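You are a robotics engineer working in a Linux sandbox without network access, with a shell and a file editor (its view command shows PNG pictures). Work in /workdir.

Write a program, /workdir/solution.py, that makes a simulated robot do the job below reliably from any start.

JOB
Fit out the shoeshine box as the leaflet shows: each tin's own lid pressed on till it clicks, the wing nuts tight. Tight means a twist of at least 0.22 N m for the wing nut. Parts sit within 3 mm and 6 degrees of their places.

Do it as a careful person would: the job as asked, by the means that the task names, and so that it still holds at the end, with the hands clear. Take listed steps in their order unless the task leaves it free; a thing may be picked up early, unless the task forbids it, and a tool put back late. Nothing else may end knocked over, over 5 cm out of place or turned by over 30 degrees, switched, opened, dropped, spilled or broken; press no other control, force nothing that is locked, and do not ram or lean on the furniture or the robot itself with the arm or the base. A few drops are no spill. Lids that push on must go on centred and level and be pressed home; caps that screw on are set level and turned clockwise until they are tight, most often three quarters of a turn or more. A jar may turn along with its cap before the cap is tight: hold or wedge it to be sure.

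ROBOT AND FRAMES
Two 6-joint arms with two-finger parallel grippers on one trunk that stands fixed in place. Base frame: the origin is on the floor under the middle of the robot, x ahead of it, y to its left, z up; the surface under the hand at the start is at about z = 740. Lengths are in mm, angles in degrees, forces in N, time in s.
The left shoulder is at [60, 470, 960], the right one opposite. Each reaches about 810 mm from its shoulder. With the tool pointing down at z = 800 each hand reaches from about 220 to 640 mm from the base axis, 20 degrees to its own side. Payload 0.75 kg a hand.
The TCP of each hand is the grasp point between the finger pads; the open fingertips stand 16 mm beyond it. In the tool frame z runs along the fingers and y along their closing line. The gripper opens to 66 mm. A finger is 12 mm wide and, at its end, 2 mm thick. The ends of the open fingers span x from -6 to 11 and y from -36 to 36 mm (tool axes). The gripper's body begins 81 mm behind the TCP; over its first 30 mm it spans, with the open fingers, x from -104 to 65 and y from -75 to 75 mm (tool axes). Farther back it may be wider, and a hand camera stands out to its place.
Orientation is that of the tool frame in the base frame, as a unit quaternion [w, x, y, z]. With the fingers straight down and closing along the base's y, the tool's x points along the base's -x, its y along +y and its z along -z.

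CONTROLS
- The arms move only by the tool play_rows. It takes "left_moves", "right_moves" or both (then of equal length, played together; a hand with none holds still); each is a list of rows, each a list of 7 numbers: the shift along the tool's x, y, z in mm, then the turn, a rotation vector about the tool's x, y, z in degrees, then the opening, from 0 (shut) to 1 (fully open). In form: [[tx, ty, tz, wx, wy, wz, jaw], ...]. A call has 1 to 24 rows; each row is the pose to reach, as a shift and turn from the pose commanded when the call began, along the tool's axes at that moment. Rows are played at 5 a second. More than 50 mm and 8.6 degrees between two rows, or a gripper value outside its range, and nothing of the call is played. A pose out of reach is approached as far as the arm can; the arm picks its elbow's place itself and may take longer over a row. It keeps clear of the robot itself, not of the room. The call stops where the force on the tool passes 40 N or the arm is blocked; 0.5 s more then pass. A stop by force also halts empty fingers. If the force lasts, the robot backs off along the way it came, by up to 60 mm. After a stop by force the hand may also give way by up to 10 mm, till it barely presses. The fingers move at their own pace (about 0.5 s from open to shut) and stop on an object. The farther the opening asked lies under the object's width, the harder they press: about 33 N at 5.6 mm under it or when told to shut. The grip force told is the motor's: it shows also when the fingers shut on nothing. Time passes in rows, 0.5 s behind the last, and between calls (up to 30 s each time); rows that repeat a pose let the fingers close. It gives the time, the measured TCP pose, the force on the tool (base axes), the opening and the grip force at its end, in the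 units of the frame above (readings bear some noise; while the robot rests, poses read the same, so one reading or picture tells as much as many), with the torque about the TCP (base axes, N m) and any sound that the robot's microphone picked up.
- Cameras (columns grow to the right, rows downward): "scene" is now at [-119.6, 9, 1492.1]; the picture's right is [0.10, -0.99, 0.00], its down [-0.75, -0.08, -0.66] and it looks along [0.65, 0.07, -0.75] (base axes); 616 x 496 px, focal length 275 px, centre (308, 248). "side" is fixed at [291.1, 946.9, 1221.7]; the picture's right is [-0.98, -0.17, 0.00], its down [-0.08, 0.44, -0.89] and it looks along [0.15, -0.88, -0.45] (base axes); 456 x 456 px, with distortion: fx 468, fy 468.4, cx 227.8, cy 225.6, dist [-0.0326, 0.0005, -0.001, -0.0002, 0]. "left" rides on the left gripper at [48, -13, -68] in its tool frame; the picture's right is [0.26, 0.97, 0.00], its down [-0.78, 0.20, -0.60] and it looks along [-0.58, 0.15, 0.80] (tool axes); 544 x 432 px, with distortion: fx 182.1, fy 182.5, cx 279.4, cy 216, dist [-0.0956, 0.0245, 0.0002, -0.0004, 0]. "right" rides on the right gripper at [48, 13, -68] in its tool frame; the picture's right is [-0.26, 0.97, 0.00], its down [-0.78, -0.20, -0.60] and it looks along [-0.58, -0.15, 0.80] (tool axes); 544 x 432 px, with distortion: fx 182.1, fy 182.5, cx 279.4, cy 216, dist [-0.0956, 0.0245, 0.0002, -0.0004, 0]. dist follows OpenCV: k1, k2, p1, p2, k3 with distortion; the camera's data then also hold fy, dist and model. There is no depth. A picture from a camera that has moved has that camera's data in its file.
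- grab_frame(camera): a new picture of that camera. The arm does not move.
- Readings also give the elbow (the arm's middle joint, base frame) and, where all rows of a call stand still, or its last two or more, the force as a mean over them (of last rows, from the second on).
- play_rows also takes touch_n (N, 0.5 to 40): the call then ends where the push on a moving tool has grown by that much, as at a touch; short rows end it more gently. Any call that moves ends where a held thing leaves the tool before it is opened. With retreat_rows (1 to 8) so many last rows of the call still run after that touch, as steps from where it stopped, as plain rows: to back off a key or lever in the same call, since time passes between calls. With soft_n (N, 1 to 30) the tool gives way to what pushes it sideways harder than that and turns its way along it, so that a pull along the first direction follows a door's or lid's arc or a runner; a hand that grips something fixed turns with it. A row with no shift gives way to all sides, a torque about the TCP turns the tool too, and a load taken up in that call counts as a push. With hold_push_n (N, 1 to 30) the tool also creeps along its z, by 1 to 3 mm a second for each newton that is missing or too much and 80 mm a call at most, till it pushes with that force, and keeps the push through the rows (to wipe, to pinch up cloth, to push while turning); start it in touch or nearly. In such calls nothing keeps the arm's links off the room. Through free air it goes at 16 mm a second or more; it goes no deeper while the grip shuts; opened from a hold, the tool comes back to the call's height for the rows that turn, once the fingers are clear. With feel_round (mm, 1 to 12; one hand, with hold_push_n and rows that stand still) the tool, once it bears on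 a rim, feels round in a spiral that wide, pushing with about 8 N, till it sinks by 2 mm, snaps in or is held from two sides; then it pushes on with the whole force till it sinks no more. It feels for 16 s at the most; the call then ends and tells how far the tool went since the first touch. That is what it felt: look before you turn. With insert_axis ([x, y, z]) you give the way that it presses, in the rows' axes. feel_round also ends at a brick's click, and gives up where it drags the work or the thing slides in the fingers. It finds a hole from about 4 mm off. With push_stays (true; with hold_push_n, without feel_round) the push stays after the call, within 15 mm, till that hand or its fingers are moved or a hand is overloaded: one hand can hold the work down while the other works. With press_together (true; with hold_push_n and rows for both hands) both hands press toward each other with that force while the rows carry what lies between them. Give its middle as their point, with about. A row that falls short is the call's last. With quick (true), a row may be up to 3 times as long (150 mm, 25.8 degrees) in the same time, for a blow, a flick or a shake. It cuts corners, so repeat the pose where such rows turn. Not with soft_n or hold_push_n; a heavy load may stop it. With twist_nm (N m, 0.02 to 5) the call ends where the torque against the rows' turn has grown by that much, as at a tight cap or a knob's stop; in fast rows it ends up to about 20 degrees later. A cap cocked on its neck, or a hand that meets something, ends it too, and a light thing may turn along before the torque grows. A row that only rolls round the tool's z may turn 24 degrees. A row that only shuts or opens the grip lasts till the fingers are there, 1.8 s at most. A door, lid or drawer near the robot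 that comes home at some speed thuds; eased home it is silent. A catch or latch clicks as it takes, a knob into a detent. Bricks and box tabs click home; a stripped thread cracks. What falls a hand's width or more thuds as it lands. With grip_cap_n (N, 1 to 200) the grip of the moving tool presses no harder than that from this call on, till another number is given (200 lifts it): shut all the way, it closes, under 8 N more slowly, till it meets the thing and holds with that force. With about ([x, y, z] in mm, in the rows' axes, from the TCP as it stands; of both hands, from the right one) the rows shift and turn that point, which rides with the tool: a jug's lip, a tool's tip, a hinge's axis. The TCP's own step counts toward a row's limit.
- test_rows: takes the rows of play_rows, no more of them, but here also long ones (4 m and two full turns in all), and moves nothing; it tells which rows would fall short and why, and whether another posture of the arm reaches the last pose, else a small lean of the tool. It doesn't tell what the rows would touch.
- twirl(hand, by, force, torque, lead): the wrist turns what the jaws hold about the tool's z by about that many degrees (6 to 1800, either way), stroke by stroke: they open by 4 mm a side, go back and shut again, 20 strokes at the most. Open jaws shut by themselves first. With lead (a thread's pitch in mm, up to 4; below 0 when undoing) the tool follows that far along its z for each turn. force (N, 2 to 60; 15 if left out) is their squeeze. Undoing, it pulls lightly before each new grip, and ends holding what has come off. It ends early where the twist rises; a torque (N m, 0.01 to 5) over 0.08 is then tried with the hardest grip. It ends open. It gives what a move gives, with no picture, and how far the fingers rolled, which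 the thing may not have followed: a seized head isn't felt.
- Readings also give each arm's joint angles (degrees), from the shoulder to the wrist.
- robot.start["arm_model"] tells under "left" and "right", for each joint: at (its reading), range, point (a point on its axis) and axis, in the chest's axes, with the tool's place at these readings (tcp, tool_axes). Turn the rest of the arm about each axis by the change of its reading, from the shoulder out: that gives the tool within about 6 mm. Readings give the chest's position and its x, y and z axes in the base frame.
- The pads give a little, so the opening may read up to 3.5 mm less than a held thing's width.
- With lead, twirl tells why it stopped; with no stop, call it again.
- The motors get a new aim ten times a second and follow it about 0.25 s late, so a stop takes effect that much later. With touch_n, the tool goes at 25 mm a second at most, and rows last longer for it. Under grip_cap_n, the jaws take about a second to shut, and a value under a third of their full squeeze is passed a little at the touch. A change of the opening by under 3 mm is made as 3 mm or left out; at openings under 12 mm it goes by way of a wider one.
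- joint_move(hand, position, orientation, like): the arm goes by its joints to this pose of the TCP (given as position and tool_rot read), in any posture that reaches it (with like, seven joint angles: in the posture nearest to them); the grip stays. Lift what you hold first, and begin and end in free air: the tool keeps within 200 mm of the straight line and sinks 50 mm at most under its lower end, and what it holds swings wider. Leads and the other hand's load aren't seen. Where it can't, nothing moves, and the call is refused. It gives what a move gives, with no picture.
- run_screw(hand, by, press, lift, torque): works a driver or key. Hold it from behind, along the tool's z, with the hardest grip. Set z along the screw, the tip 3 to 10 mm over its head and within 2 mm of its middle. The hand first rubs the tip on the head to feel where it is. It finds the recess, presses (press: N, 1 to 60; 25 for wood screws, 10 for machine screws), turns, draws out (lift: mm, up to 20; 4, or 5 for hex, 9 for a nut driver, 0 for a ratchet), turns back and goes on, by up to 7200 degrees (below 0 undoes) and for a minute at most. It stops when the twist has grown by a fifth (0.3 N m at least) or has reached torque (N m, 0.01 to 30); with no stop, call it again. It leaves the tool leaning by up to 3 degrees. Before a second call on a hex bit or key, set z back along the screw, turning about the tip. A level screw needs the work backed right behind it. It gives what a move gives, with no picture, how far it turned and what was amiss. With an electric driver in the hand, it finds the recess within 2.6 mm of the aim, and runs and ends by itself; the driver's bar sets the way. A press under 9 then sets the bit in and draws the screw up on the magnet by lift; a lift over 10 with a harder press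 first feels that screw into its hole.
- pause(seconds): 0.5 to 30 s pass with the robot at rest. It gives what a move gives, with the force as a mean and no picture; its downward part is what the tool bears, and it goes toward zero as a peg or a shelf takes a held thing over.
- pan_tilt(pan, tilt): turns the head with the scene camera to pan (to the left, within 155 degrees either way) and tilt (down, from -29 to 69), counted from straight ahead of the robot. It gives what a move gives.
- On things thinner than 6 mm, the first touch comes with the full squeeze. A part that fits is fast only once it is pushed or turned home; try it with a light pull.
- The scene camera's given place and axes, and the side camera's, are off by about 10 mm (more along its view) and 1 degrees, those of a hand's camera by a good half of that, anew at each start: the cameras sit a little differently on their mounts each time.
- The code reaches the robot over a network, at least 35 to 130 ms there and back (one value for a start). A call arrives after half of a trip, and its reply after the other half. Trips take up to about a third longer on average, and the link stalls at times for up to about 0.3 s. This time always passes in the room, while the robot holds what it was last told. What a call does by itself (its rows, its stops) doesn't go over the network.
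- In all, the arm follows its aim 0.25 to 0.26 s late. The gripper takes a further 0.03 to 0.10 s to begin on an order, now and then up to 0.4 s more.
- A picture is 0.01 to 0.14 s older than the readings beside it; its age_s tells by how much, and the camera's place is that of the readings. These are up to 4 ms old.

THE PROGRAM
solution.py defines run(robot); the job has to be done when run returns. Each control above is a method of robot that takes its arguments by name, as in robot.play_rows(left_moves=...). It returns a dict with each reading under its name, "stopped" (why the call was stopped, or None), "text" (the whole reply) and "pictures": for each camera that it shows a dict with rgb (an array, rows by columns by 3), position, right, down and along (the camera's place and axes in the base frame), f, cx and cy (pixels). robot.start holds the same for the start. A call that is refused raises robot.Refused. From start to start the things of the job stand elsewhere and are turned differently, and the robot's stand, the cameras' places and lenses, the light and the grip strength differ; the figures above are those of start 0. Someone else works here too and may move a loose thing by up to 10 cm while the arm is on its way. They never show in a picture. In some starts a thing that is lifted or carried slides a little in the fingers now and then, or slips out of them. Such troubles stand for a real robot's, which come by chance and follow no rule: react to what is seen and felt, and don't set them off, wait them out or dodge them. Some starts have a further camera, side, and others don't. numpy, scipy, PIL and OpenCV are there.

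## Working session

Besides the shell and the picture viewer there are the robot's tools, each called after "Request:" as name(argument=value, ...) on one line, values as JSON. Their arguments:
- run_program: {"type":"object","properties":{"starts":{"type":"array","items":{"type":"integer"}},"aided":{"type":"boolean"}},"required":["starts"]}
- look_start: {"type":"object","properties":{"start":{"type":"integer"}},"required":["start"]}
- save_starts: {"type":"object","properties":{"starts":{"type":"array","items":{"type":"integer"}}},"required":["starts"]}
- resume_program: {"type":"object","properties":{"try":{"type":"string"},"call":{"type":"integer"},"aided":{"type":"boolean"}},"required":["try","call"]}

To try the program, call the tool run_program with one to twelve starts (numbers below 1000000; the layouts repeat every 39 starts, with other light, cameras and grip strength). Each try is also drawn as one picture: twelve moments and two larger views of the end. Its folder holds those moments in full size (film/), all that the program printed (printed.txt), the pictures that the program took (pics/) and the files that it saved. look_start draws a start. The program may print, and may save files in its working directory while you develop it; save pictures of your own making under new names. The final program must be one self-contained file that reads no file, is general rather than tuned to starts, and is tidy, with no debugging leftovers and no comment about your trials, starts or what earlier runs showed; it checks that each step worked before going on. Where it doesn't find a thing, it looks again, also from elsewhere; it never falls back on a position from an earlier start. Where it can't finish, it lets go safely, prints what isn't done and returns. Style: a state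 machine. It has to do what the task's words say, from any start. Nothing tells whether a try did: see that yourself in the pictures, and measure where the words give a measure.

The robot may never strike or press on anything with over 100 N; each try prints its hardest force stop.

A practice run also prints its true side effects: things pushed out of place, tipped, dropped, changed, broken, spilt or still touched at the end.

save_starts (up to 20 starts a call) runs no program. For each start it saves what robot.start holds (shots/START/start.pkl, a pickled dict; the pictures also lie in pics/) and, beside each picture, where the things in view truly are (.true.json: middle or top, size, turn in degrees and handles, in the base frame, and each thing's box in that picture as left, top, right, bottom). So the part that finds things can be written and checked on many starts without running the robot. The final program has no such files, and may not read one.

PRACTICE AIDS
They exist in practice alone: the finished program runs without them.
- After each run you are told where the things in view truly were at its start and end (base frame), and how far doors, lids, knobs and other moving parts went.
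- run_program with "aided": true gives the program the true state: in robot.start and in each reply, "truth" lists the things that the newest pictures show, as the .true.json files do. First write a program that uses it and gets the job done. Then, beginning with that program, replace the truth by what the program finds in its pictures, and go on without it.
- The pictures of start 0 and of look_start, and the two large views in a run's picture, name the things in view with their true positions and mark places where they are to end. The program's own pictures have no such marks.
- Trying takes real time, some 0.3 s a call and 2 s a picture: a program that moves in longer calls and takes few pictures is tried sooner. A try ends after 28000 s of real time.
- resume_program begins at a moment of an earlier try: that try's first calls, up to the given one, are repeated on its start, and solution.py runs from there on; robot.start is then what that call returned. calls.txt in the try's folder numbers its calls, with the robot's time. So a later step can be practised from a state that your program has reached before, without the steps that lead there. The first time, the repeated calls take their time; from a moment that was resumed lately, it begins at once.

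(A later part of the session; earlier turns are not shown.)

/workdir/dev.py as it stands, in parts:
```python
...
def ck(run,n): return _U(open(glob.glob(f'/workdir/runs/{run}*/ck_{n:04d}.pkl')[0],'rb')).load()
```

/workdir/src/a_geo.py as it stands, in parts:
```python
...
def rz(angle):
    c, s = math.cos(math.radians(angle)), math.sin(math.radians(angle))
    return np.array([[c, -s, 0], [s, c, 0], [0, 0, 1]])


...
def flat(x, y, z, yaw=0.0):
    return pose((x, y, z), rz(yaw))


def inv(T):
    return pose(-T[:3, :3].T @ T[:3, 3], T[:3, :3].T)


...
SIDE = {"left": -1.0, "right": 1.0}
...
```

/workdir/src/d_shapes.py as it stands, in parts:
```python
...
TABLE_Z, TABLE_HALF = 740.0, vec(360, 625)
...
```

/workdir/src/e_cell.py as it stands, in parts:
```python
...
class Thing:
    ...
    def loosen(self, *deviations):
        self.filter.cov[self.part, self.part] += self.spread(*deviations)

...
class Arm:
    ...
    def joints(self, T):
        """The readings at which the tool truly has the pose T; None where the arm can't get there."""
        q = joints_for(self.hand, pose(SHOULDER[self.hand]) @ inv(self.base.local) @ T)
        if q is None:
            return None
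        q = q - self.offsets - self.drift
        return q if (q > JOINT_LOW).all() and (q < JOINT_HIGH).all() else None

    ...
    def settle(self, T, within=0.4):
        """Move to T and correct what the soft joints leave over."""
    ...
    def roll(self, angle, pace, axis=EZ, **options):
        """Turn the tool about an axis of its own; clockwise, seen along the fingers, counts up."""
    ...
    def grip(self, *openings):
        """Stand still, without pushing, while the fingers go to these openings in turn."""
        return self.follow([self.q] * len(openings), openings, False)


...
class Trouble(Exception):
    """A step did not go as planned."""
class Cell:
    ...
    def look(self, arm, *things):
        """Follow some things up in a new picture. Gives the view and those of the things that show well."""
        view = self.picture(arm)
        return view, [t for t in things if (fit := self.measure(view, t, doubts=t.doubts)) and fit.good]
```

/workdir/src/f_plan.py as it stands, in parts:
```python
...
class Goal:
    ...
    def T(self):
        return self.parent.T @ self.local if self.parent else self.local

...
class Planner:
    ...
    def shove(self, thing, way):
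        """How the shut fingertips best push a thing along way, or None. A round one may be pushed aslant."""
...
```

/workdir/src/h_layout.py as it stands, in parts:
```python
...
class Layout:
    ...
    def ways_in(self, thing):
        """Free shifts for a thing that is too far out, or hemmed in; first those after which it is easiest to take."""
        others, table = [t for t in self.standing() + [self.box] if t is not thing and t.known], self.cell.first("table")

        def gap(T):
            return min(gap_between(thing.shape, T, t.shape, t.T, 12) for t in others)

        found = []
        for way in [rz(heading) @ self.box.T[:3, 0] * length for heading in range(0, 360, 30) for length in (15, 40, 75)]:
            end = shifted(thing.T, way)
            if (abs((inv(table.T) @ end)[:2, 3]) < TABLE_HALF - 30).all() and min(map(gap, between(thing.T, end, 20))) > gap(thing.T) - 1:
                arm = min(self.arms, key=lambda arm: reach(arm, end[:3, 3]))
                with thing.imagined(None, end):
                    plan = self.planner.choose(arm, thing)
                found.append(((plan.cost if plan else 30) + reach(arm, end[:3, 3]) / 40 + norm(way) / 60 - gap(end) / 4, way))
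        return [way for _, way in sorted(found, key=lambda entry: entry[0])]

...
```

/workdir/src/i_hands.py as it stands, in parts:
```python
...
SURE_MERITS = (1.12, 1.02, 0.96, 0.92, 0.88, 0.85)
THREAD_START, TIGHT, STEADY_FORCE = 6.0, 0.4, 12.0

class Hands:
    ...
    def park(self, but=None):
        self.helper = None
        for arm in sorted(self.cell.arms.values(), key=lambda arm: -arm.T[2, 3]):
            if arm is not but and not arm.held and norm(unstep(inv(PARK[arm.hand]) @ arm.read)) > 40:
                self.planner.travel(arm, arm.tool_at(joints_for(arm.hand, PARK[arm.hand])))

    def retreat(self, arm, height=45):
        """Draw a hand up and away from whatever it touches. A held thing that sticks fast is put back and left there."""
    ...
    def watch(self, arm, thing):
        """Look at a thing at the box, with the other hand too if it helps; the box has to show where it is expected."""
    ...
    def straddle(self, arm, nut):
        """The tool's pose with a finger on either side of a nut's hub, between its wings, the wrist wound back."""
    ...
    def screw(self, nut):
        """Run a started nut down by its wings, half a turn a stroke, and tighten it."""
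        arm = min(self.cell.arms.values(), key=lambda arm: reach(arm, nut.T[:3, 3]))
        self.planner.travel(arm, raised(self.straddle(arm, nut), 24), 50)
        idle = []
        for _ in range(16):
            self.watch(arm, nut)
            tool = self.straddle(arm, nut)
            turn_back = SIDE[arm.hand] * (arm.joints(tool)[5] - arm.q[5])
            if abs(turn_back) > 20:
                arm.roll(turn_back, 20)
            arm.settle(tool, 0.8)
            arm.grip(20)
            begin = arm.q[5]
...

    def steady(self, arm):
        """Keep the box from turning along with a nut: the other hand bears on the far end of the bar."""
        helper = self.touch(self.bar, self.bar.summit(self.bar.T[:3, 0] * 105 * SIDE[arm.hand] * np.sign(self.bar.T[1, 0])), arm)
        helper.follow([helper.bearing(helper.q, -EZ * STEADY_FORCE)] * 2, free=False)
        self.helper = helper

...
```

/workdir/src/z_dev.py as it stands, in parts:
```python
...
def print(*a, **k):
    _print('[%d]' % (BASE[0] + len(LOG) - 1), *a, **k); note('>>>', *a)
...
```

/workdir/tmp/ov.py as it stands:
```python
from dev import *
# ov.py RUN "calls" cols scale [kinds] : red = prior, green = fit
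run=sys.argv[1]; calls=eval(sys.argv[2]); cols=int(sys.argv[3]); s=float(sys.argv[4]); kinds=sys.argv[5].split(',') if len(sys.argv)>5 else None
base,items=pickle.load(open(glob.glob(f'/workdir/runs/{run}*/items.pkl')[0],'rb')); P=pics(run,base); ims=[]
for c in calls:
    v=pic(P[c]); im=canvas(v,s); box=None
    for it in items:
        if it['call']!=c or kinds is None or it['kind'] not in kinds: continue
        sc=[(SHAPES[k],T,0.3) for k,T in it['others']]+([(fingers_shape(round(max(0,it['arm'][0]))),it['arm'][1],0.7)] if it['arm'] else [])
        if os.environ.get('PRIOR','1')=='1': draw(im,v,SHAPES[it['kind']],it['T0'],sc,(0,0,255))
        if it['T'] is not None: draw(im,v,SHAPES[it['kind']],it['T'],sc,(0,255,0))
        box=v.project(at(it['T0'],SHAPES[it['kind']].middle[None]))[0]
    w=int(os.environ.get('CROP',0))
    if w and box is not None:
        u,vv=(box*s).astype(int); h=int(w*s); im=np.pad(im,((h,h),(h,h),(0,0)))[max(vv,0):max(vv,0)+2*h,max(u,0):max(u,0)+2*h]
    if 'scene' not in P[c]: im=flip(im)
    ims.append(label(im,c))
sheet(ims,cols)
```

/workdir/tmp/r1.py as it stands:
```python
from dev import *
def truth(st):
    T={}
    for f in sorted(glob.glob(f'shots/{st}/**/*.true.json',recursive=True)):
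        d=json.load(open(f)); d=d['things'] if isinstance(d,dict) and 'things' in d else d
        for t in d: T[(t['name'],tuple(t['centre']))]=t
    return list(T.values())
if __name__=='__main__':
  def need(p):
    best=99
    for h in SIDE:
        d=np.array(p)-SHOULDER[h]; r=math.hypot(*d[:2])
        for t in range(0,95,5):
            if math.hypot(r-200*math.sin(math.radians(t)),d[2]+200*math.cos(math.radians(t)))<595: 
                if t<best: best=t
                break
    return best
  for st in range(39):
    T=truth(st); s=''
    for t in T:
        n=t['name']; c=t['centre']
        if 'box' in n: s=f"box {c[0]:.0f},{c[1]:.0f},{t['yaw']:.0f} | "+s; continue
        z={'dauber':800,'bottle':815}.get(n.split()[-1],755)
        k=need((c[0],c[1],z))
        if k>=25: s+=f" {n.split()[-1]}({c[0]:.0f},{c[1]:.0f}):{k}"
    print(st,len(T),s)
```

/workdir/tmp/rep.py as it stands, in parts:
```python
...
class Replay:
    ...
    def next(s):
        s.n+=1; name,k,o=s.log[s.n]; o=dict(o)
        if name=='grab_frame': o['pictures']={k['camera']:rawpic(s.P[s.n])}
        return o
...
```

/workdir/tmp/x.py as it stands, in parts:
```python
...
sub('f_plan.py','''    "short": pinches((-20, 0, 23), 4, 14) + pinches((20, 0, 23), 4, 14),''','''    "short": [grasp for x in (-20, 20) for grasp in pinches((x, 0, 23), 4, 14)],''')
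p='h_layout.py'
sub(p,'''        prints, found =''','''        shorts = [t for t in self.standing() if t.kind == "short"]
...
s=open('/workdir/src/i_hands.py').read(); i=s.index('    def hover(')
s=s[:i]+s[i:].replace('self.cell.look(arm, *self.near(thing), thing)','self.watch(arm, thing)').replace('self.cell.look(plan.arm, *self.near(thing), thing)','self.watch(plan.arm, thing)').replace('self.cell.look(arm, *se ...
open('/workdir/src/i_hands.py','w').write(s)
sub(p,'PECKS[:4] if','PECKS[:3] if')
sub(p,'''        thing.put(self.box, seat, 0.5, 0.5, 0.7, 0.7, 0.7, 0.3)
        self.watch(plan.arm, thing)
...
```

```bash
cd /workdir; cat > tmp/e1.py <<'E'
from tmp.ed import *
cut('i_hands','        idle = []\n        for _ in range(16):','    def steady(','''        idle, twist = [], 0.0
        for _ in range(16):
            self.watch(arm, nut)
            tool = self.straddle(arm, nut)
            turn_back = SIDE[arm.hand] * (arm.joints(tool)[5] - arm.q[5])
            if abs(turn_back) > 20:
                arm.roll(turn_back, 20)
            arm.settle(tool, 0.8)
            arm.grip(20)
            begin = arm.q[5]
            if twist > SNUG or arm.roll(min(215, 160 - SIDE[arm.hand] * begin), 10, twist_nm=0.15)["stopped"]:
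                twist = self.tighten(arm, float(np.median(idle or [0.08])))
            else:
                idle.append(arm.twist)
            turned = SIDE[arm.hand] * (arm.q[5] - begin)
            nut.local = nut.local @ flat(0, 0, -turned / 430, min(0, 35 - turned))
            nut.loosen(0, 0, 0.3, 0, 0, 8)
            arm.roll(-8, 8)
            arm.grip(50)
            if self.helper:
                self.retreat(self.helper)
                self.park(but=arm)
            if twist > TIGHT:
                self.retreat(arm, 35)
                self.cell.look(arm, self.box, nut)
                return
            arm.roll(8 - turned, 20)
        raise Trouble("the nut does not tighten")

    def tighten(self, arm, idle):
        """Turn on in small steps till the twist is well above that of the wrist alone. Gives by how much it is."""
        twists = [abs(arm.twist) - abs(idle)]
        while len(twists) < 70 and SIDE[arm.hand] * arm.q[5] < 165:
            if np.mean(twists[-2:]) >= FIRM:
                return np.mean(twists[-2:])
            if not self.helper and sum(twist > 0.12 for twist in twists) > 20:
                self.steady(arm)
            arm.roll(1.0 if twists[-1] > 0.12 else 2.5, 5)
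            twists.append(abs(arm.twist) - abs(idle))
        return np.mean(twists[-8:])

''')
sub('i_hands','THREAD_START, TIGHT, STEADY_FORCE = 6.0, 0.4, 12.0','THREAD_START, STEADY_FORCE = 6.0, 12.0\nSNUG, TIGHT, FIRM = 0.15, 0.33, 0.4')
sub('h_layout','''        found = []
        for way in [rz(heading)''','''        found, bounds = [], np.maximum(TABLE_HALF - 30, abs((inv(table.T) @ thing.T)[:2, 3]) + 3)
        for way in [rz(heading)''')
sub('h_layout','< TABLE_HALF - 30).all() and min(map(gap','< bounds).all() and min(map(gap')
E
./py tmp/e1.py; cat > tmp/n4.py <<'E'
from rp import *
job=ck('069_start293',807); nut=next(t for t in job.things if t.kind=='nut' and not t.parent)
P=job.planner; L=job.layout; t0=time.time(); print(job.finder.table.T[:3,3],TABLE_HALF)
ways=L.ways_in(nut); print(len(ways),time.time()-t0)
print(next(((k,w,s.tool[:3,3]) for k,w in enumerate(ways) if (s:=P.shove(nut,w))),None),time.time()-t0)
E
./py tmp/n4.py;  cat runs/069_start282/trace.txt | awk -F'[][]' '{split($2,a,"-"); if (a[1]>=985 && a[1]<=1150) print}' | cut -c1-200
```

```text
[627.68  51.51 740.  ] [360. 625.]
6 0.5401418209075928
(0, array([  2.91, -74.94,  -0.  ]), array([286.64, -63.29, 767.69])) 0.8719708919525146
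== [986-986] t1641 cpu0 PLAN -> APPROACH foot pad at (663.4 -314.0 736.4) -> box right cost 4.3 lean 40 drop 0
[988]   look r pad 0.81/45 d (0.2 -0.2 -0.3 0.5 -0.7 0.4)  w66.0
== [986-988] t1646 cpu0 APPROACH -> PICK 
[990]   look r pad 0.75/47 d (-0.0 0.5 1.0 0.5 0.1 0.1)  w66.0
[995]   look r pad 0.57/48 d (0.0 0.0 0.0 0.0 0.0 0.0)  w55.6
== [988-995] t1653 cpu0 PICK -> INSERT 
[997]   look r box - bar - pad 0.57/53 d (0.0 0.0 0.0 0.0 0.0 0.0) seat (0.6 0.8 44.1) tilt 0.5 w55.6
[1000]   look r box - bar - pad 0.62/50 d (-0.7 2.7 0.6 1.6 -0.2 0.0) seat (-0.8 2.6 44.5) tilt 1.4 w55.6
[1001]   look l box 0.76/162 bar 0.86/137 pad 0.70/48W d (-1.0 0.1 6.5 -0.2 -0.0 0.3) seat (-1.5 3.2 51.7) tilt 1.2 w66.0
[1003]   look r box - bar - pad 0.61/51 d (0.0 0.0 0.0 0.0 0.0 0.0) seat (-2.3 -1.5 25.0) tilt 0.3 w55.6
[1004]   look l box 0.76/160 bar 0.87/130 pad 0.66/42 d (0.3 0.1 0.2 0.3 -0.1 -0.1) seat (-1.9 -1.0 25.3) tilt 0.5 w66.0
[1006]   look r box - bar - pad 0.64/50 d (0.7 0.1 -6.2 0.5 0.1 0.1) seat (-1.0 -3.0 15.3) tilt 0.5 w55.6
[1007]   look l box 0.76/162 bar 0.82/112 pad 0.52/42 d (-0.0 0.0 0.0 -0.0 -0.0 0.0) seat (-1.0 -2.8 15.4) tilt 0.5 w66.0
[1015]    !! play_rows None ['the right tool went since the first touch: [-0.6, 5.3, -0.2]']
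[1016]   look r box - bar - pad 0.60/53 d (0.0 0.0 0.0 0.0 0.0 0.0) seat (7.0 -1.7 7.3) tilt 1.7 w55.9
[1017]   look l box 0.69/184W bar 0.85/93 pad 0.58/38W d (0.0 -0.0 -0.0 -0.0 0.0 -0.0) seat (1.7 -0.3 7.2) tilt 1.7 w66.0
[1019]   look r box - bar - pad 0.56/53 d (0.0 0.0 0.0 0.0 0.0 0.0) seat (1.0 -0.2 8.3) tilt 0.7 w55.9
[1020]   look l box 0.75/165 bar 0.86/96 pad 0.51/40 d (-0.0 -0.0 0.0 -0.0 -0.0 0.0) seat (0.9 -0.4 8.3) tilt 0.7 w66.0
[1028]    !! play_rows None ['the right tool went since the first touch: [-0.3, 0.2, -0.4]']
[1029]   look r box - bar - pad 0.56/53 d (0.0 0.0 0.0 0.0 0.0 0.0) seat (1.9 0.6 5.8) tilt 1.9 w55.6
[1030]   look l box 0.74/168 bar 0.85/94 pad 0.54/38W d (0.0 -0.0 -0.0 -0.0 0.0 -0.0) seat (1.5 0.3 5.8) tilt 1.9 w66.0
[1032]   look r box - bar - pad 0.59/53 d (0.0 0.0 0.0 0.0 0.0 0.0) seat (0.4 0.8 6.1) tilt 1.7 w55.6
[1033]   look l box 0.77/169 bar 0.87/94 pad 0.49/39 d (-0.0 -0.0 -0.0 -0.0 0.0 -0.0) seat (0.7 0.2 6.1) tilt 1.7 w66.0
[1040]    !! play_rows None ['the right tool went since the first touch: [-1.1, -3.3, -2.5]']
[1041]   look r box - bar - pad 0.61/53 d (0.0 0.0 0.0 0.0 0.0 0.0) seat (-6.2 -7.4 10.1) tilt 3.0 w55.6
[1042]   look l box 0.75/174W bar 0.85/106 pad 0.53/35W d (0.0 -0.0 -0.0 -0.0 0.0 -0.0) seat (-4.0 -9.2 10.1) tilt 3.0 w66.0
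[1044]   look r box - bar - pad 0.62/54 d (0.0 0.0 0.0 0.0 0.0 0.0) seat (-8.1 -7.3 9.8) tilt 1.8 w55.6
[1045]   look l box 0.76/168 bar 0.84/104 pad 0.62/47W d (0.0 -0.0 -0.0 -0.0 0.0 -0.0) seat (-8.1 -7.4 9.8) tilt 1.8 w66.0
[1053]    !! play_rows None ['the right tool went since the first touch: [0.8, -0.3, -0.7]']
[1054]   look r box - bar - pad 0.60/54 d (0.0 0.0 0.0 0.0 0.0 0.0) seat (1.3 -1.3 4.8) tilt 1.2 w55.6
[1055]   look l box 0.78/171W bar 0.87/91 pad 0.59/47 d (-0.0 -0.0 0.0 -0.0 0.0 0.0) seat (1.0 -0.6 4.8) tilt 1.2 w66.0
== [995-1056] t1781 cpu8 INSERT -> RECOVER 
== [1056-1057] t1782 cpu0 RECOVER -> LOOK_OVER 
== [1057-1060] t1790 cpu0 LOOK_OVER -> PLAN 
== [1060-1060] t1790 cpu0 PLAN -> INSERT 
[1062]   look r box - bar - pad 0.64/53W d (2.5 -0.8 2.4 -1.5 -4.5 0.1) seat (-1.1 -3.7 47.7) tilt 4.6 w55.6
[1065]   look r box - bar - pad 0.64/53 d (0.0 -0.0 0.0 0.0 0.0 -0.0) seat (-1.0 -4.1 48.5) tilt 4.7 w55.6
[1066]   look l box 0.76/176 bar 0.83/131 pad 0.53/50 d (-0.0 0.0 0.0 -0.0 0.0 0.0) seat (-1.0 -4.1 48.5) tilt 4.7 w66.0
[1068]   look r box - bar - pad 0.64/52 d (-0.1 -0.0 -0.1 -0.2 0.0 -0.0) seat (-5.3 -1.6 14.8) tilt 0.9 w55.6
[1069]   look l box 0.76/177 bar 0.82/100 pad 0.63/39W d (-0.4 0.3 5.4 0.9 -0.4 0.3) seat (-5.2 -1.3 20.6) tilt 1.2 w66.0
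[1071]   look r box - bar - pad 0.65/52 d (0.2 -0.3 -5.1 0.2 0.3 -0.3) seat (1.1 -1.6 13.9) tilt 0.4 w55.6
[1072]   look l box 0.78/178 bar 0.85/97 pad 0.52/42 d (0.0 0.0 0.0 0.0 -0.0 -0.0) seat (1.2 -1.5 14.0) tilt 0.4 w66.0
[1079]    !! play_rows None ['the right tool went since the first touch: [2.5, 4.3, -0.2]']
[1080]   look r box - bar - pad 0.63/52 d (-0.4 -0.0 -0.0 0.2 0.6 -0.1) seat (5.2 -4.2 9.7) tilt 0.2 w55.6
[1081]   look l box 0.76/183W bar 0.88/91 pad 0.58/40 d (-0.0 0.0 -0.0 0.0 -0.0 -0.0) seat (3.2 -1.4 9.6) tilt 0.2 w66.0
[1083]   look r box - bar - pad 0.62/52 d (0.0 0.0 0.0 0.0 0.0 0.0) seat (1.4 0.0 11.6) tilt 0.6 w55.6
[1084]   look l box 0.76/180 bar 0.87/92 pad 0.57/40 d (0.0 0.0 -0.0 0.0 -0.0 -0.0) seat (1.5 -0.5 11.6) tilt 0.6 w66.0
[1092]    !! play_rows None ['the right tool went since the first touch: [-4.2, 1.0, 0.3]']
[1093]   look r box - bar - pad 0.61/52 d (0.0 0.0 0.0 0.0 0.0 0.0) seat (1.6 4.9 9.0) tilt 0.7 w55.6
[1094]   look l box 0.74/179W bar 0.89/87 pad 0.57/41 d (0.0 0.0 -0.0 0.0 -0.0 -0.0) seat (1.1 -0.2 8.9) tilt 0.7 w66.0
[1096]   look r box - bar - pad 0.63/52 d (0.5 -0.2 0.0 -0.1 -2.0 0.3) seat (1.1 -0.4 8.8) tilt 2.1 w55.4
[1097]   look l box 0.78/179 bar 0.87/88 pad 0.52/42 d (0.0 0.0 -0.0 0.0 0.0 -0.0) seat (0.9 -0.6 8.8) tilt 2.1 w66.0
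[1105]    !! play_rows None ['the right tool went since the first touch: [-1.9, 4.0, 0.5]']
[1106]   look r box - bar - pad 0.67/52 d (0.1 -0.2 0.0 -0.3 -0.5 0.3) seat (4.2 1.5 8.0) tilt 1.5 w55.4
[1107]   look l box 0.76/176W bar 0.84/90 pad 0.63/43W d (-2.5 0.4 2.8 1.7 -0.1 0.1) seat (-1.3 -0.7 10.8) tilt 1.6 w66.0
[1109]   look r box - bar - pad 0.67/50 d (1.6 -0.3 -2.2 0.4 -0.2 -0.0) seat (-1.4 -0.1 10.1) tilt 2.1 w55.4
[1110]   look l box 0.77/171 bar 0.84/90 pad 0.76/43W d (1.2 0.6 -1.0 3.4 0.3 0.1) seat (0.2 0.1 8.9) tilt 5.1 w66.0
[1117]    !! play_rows None ['the right tool went since the first touch: [-0.4, 1.0, -1.9]']
[1118]   look r box 0.49/42W bar - pad 0.66/52W d (-0.7 -0.8 4.4 -0.2 1.1 -1.1) seat (6.0 4.0 14.0) tilt 0.8 w55.1
[1119]   look l box 0.75/171 bar 0.86/85 pad 0.78/40W d (-0.1 -0.1 -1.6 -2.0 -0.2 0.5) seat (6.0 4.0 12.2) tilt 2.7 w66.0
== [1060-1120] t1907 cpu6 INSERT -> RECOVER 
== [1120-1126] t1917 cpu0 RECOVER -> LOOK_OVER 
== [1126-1131] t1932 cpu0 LOOK_OVER -> PLAN missing ['foot pad']
== [1131-1131] t1932 cpu0 PLAN -> TRACE 
[1134]   look l box 0.69/142 bar 0.56/126 d (0.0 -0.0 0.0 0.0 -0.0 0.0)  w66.0
[1134]   locate foot pad 2 merit 0.79 (548.2 38.4 754.8) tilt 16 yaw 3 (3, 3, 2, 4, 2, 2) cpu 3 true [([420.0, 59.0, 878.0], 0)]
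[1137]   look l box 0.73/179 bar 0.55/44 d (0.0 -0.0 0.0 0.0 0.0 -0.0)  w66.0
[1137]   locate foot pad 3 merit 0.91 (423.2 55.1 878.6) tilt 2 yaw 1 (5, 5, 5, 10, 10, 10) cpu 15 true [([420.0, 59.0, 878.0], 0)]
[1139]   look l box 0.75/232 bar 0.40/87 d (0.0 -0.0 0.0 0.0 0.0 -0.0)  w66.0
[1139]   locate foot pad 4 merit 0.84 (424.0 54.0 877.5) tilt 1 yaw -43 (5, 5, 5, 10, 10, 10) cpu 28 true [([420.0, 59.0, 878.0], 0)]
[1141]   look l box 0.78/177 bar 0.70/166 d (0.0 -0.0 0.0 0.0 0.0 -0.0)  w66.0
[1141]   locate foot pad 5 merit 0.91 (424.4 54.7 877.9) tilt 1 yaw -16 (5, 5, 5, 10, 10, 10) cpu 31 true [([420.0, 59.0, 878.0], 0)]
[1143]   look l box 0.66/127 bar 0.57/140 d (0.0 0.0 -0.0 0.0 0.0 0.0)  w66.0
[1143]   locate foot pad 6 merit 0.88 (423.3 54.8 877.2) tilt 1 yaw 4 (5, 5, 5, 10, 10, 10) cpu 38 true [([420.0, 59.0, 878.0], 0)]
[1146]   look r box 0.70/132 bar 0.59/93 d (-0.0 0.0 -0.0 -0.0 -0.0 0.0)  w66.0
[1146]   locate foot pad 7 merit 0.89 (424.4 54.0 877.9) tilt 1 yaw 12 (5, 5, 5, 10, 10, 10) cpu 45 true [([420.0, 59.0, 878.0], 0)]
== [1131-1146] t2076 cpu166 TRACE -> CHECK 
== [1146-1146] t2076 cpu0 CHECK -> LOOK_OVER 
== [1146-1148] t2111 cpu0 LOOK_OVER -> PLAN 
== [1148-1148] t2111 cpu0 PLAN -> FINISH 
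== [1148-1148] t2111 cpu0 FINISH -> DONE 
```

```bash
cd /workdir; PRIOR=0 CROP=170 ./py tmp/ov.py 069_start282 "[990,995,1001,1006,1007,1017,1069,1119]" 4 1.5 pad; grep -n "def pad_shape" -A16 src/d_shapes.py
```

```text
138:def pad_shape():
139-    """Origin at the height of its pegs' ends."""
140-    s = Shape()
141-    s.solid(np.vstack([rounded(75, 28, 13, PEG_LENGTH), rounded(75, 28, 13, 21)]))
142-    s.solid(np.vstack([rounded(74, 27.3, 12, 21), rounded(74, 27.3, 12, 24.5)]))
143-    s.outline(rounded(75, 28, 13, PEG_LENGTH))
144-    s.outline(rounded(74, 27.3, 12, 24.5))
145-    for x in (-45, 45):
146-        s.cone(3.5, 0, 3.5, PEG_LENGTH, (x, 0))
147-    return s.done()
148-
149-
150-def rack_shape():
151-    s = Shape()
152-    s.block((-75, 75), (-61.7, 61.7), (0, 6), sides=0)
153-    for xs in ((-60, -40), (40, 60)):
154-        for ys in ((-61.7, -45), (-39, -3), (3, 39), (45, 61.7)):
```

View /workdir/tmp/a.png

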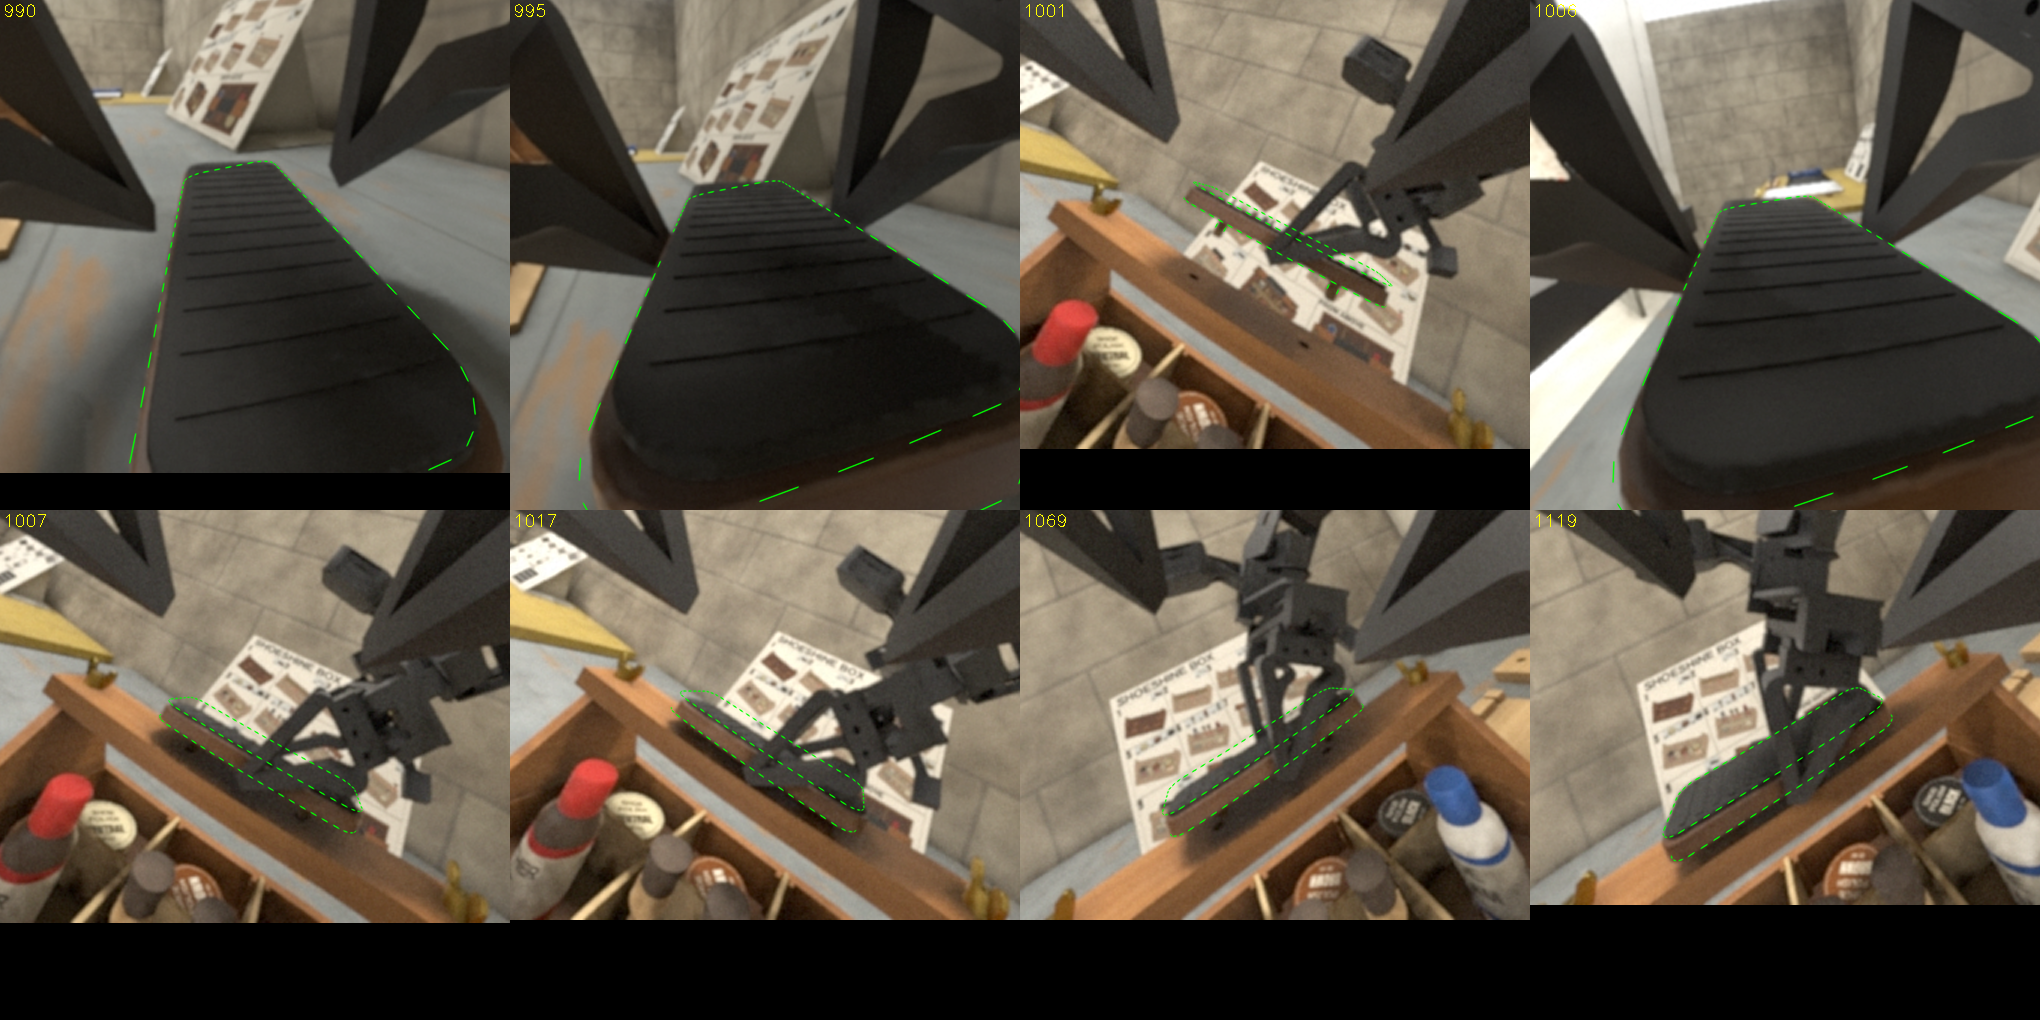

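```bash
cd /workdir && ls && wc -l src/*.py && cat build.sh && ls runs | tail -5
```

```text
__pycache__
build.sh
dev.py
exp
pics
py
rs.sh
runs
shots
solution.py
src
src_bak10
src_bak11
src_bak12
src_bak13
src_bak14
src_bak15
src_bak16
src_bak17
src_bak18
src_bak9
start0
tmp
tr.sh
   165 src/a_geo.py
   314 src/b_vision.py
    93 src/c_filter.py
   255 src/d_shapes.py
   228 src/d_skins.py
   438 src/e_cell.py
   360 src/f_plan.py
   263 src/g_find.py
   267 src/h_layout.py
   541 src/i_hands.py
   383 src/j_job.py
    78 src/z_dev.py
  3385 total
#!/bin/sh
# build.sh [exp file]: dev build
cd /workdir; cat src/[a-y]_*.py src/z_dev.py $1 > solution.py; python3 -m py_compile solution.py && wc -l solution.py
069_start289
069_start290
069_start291
069_start292
069_start293
```

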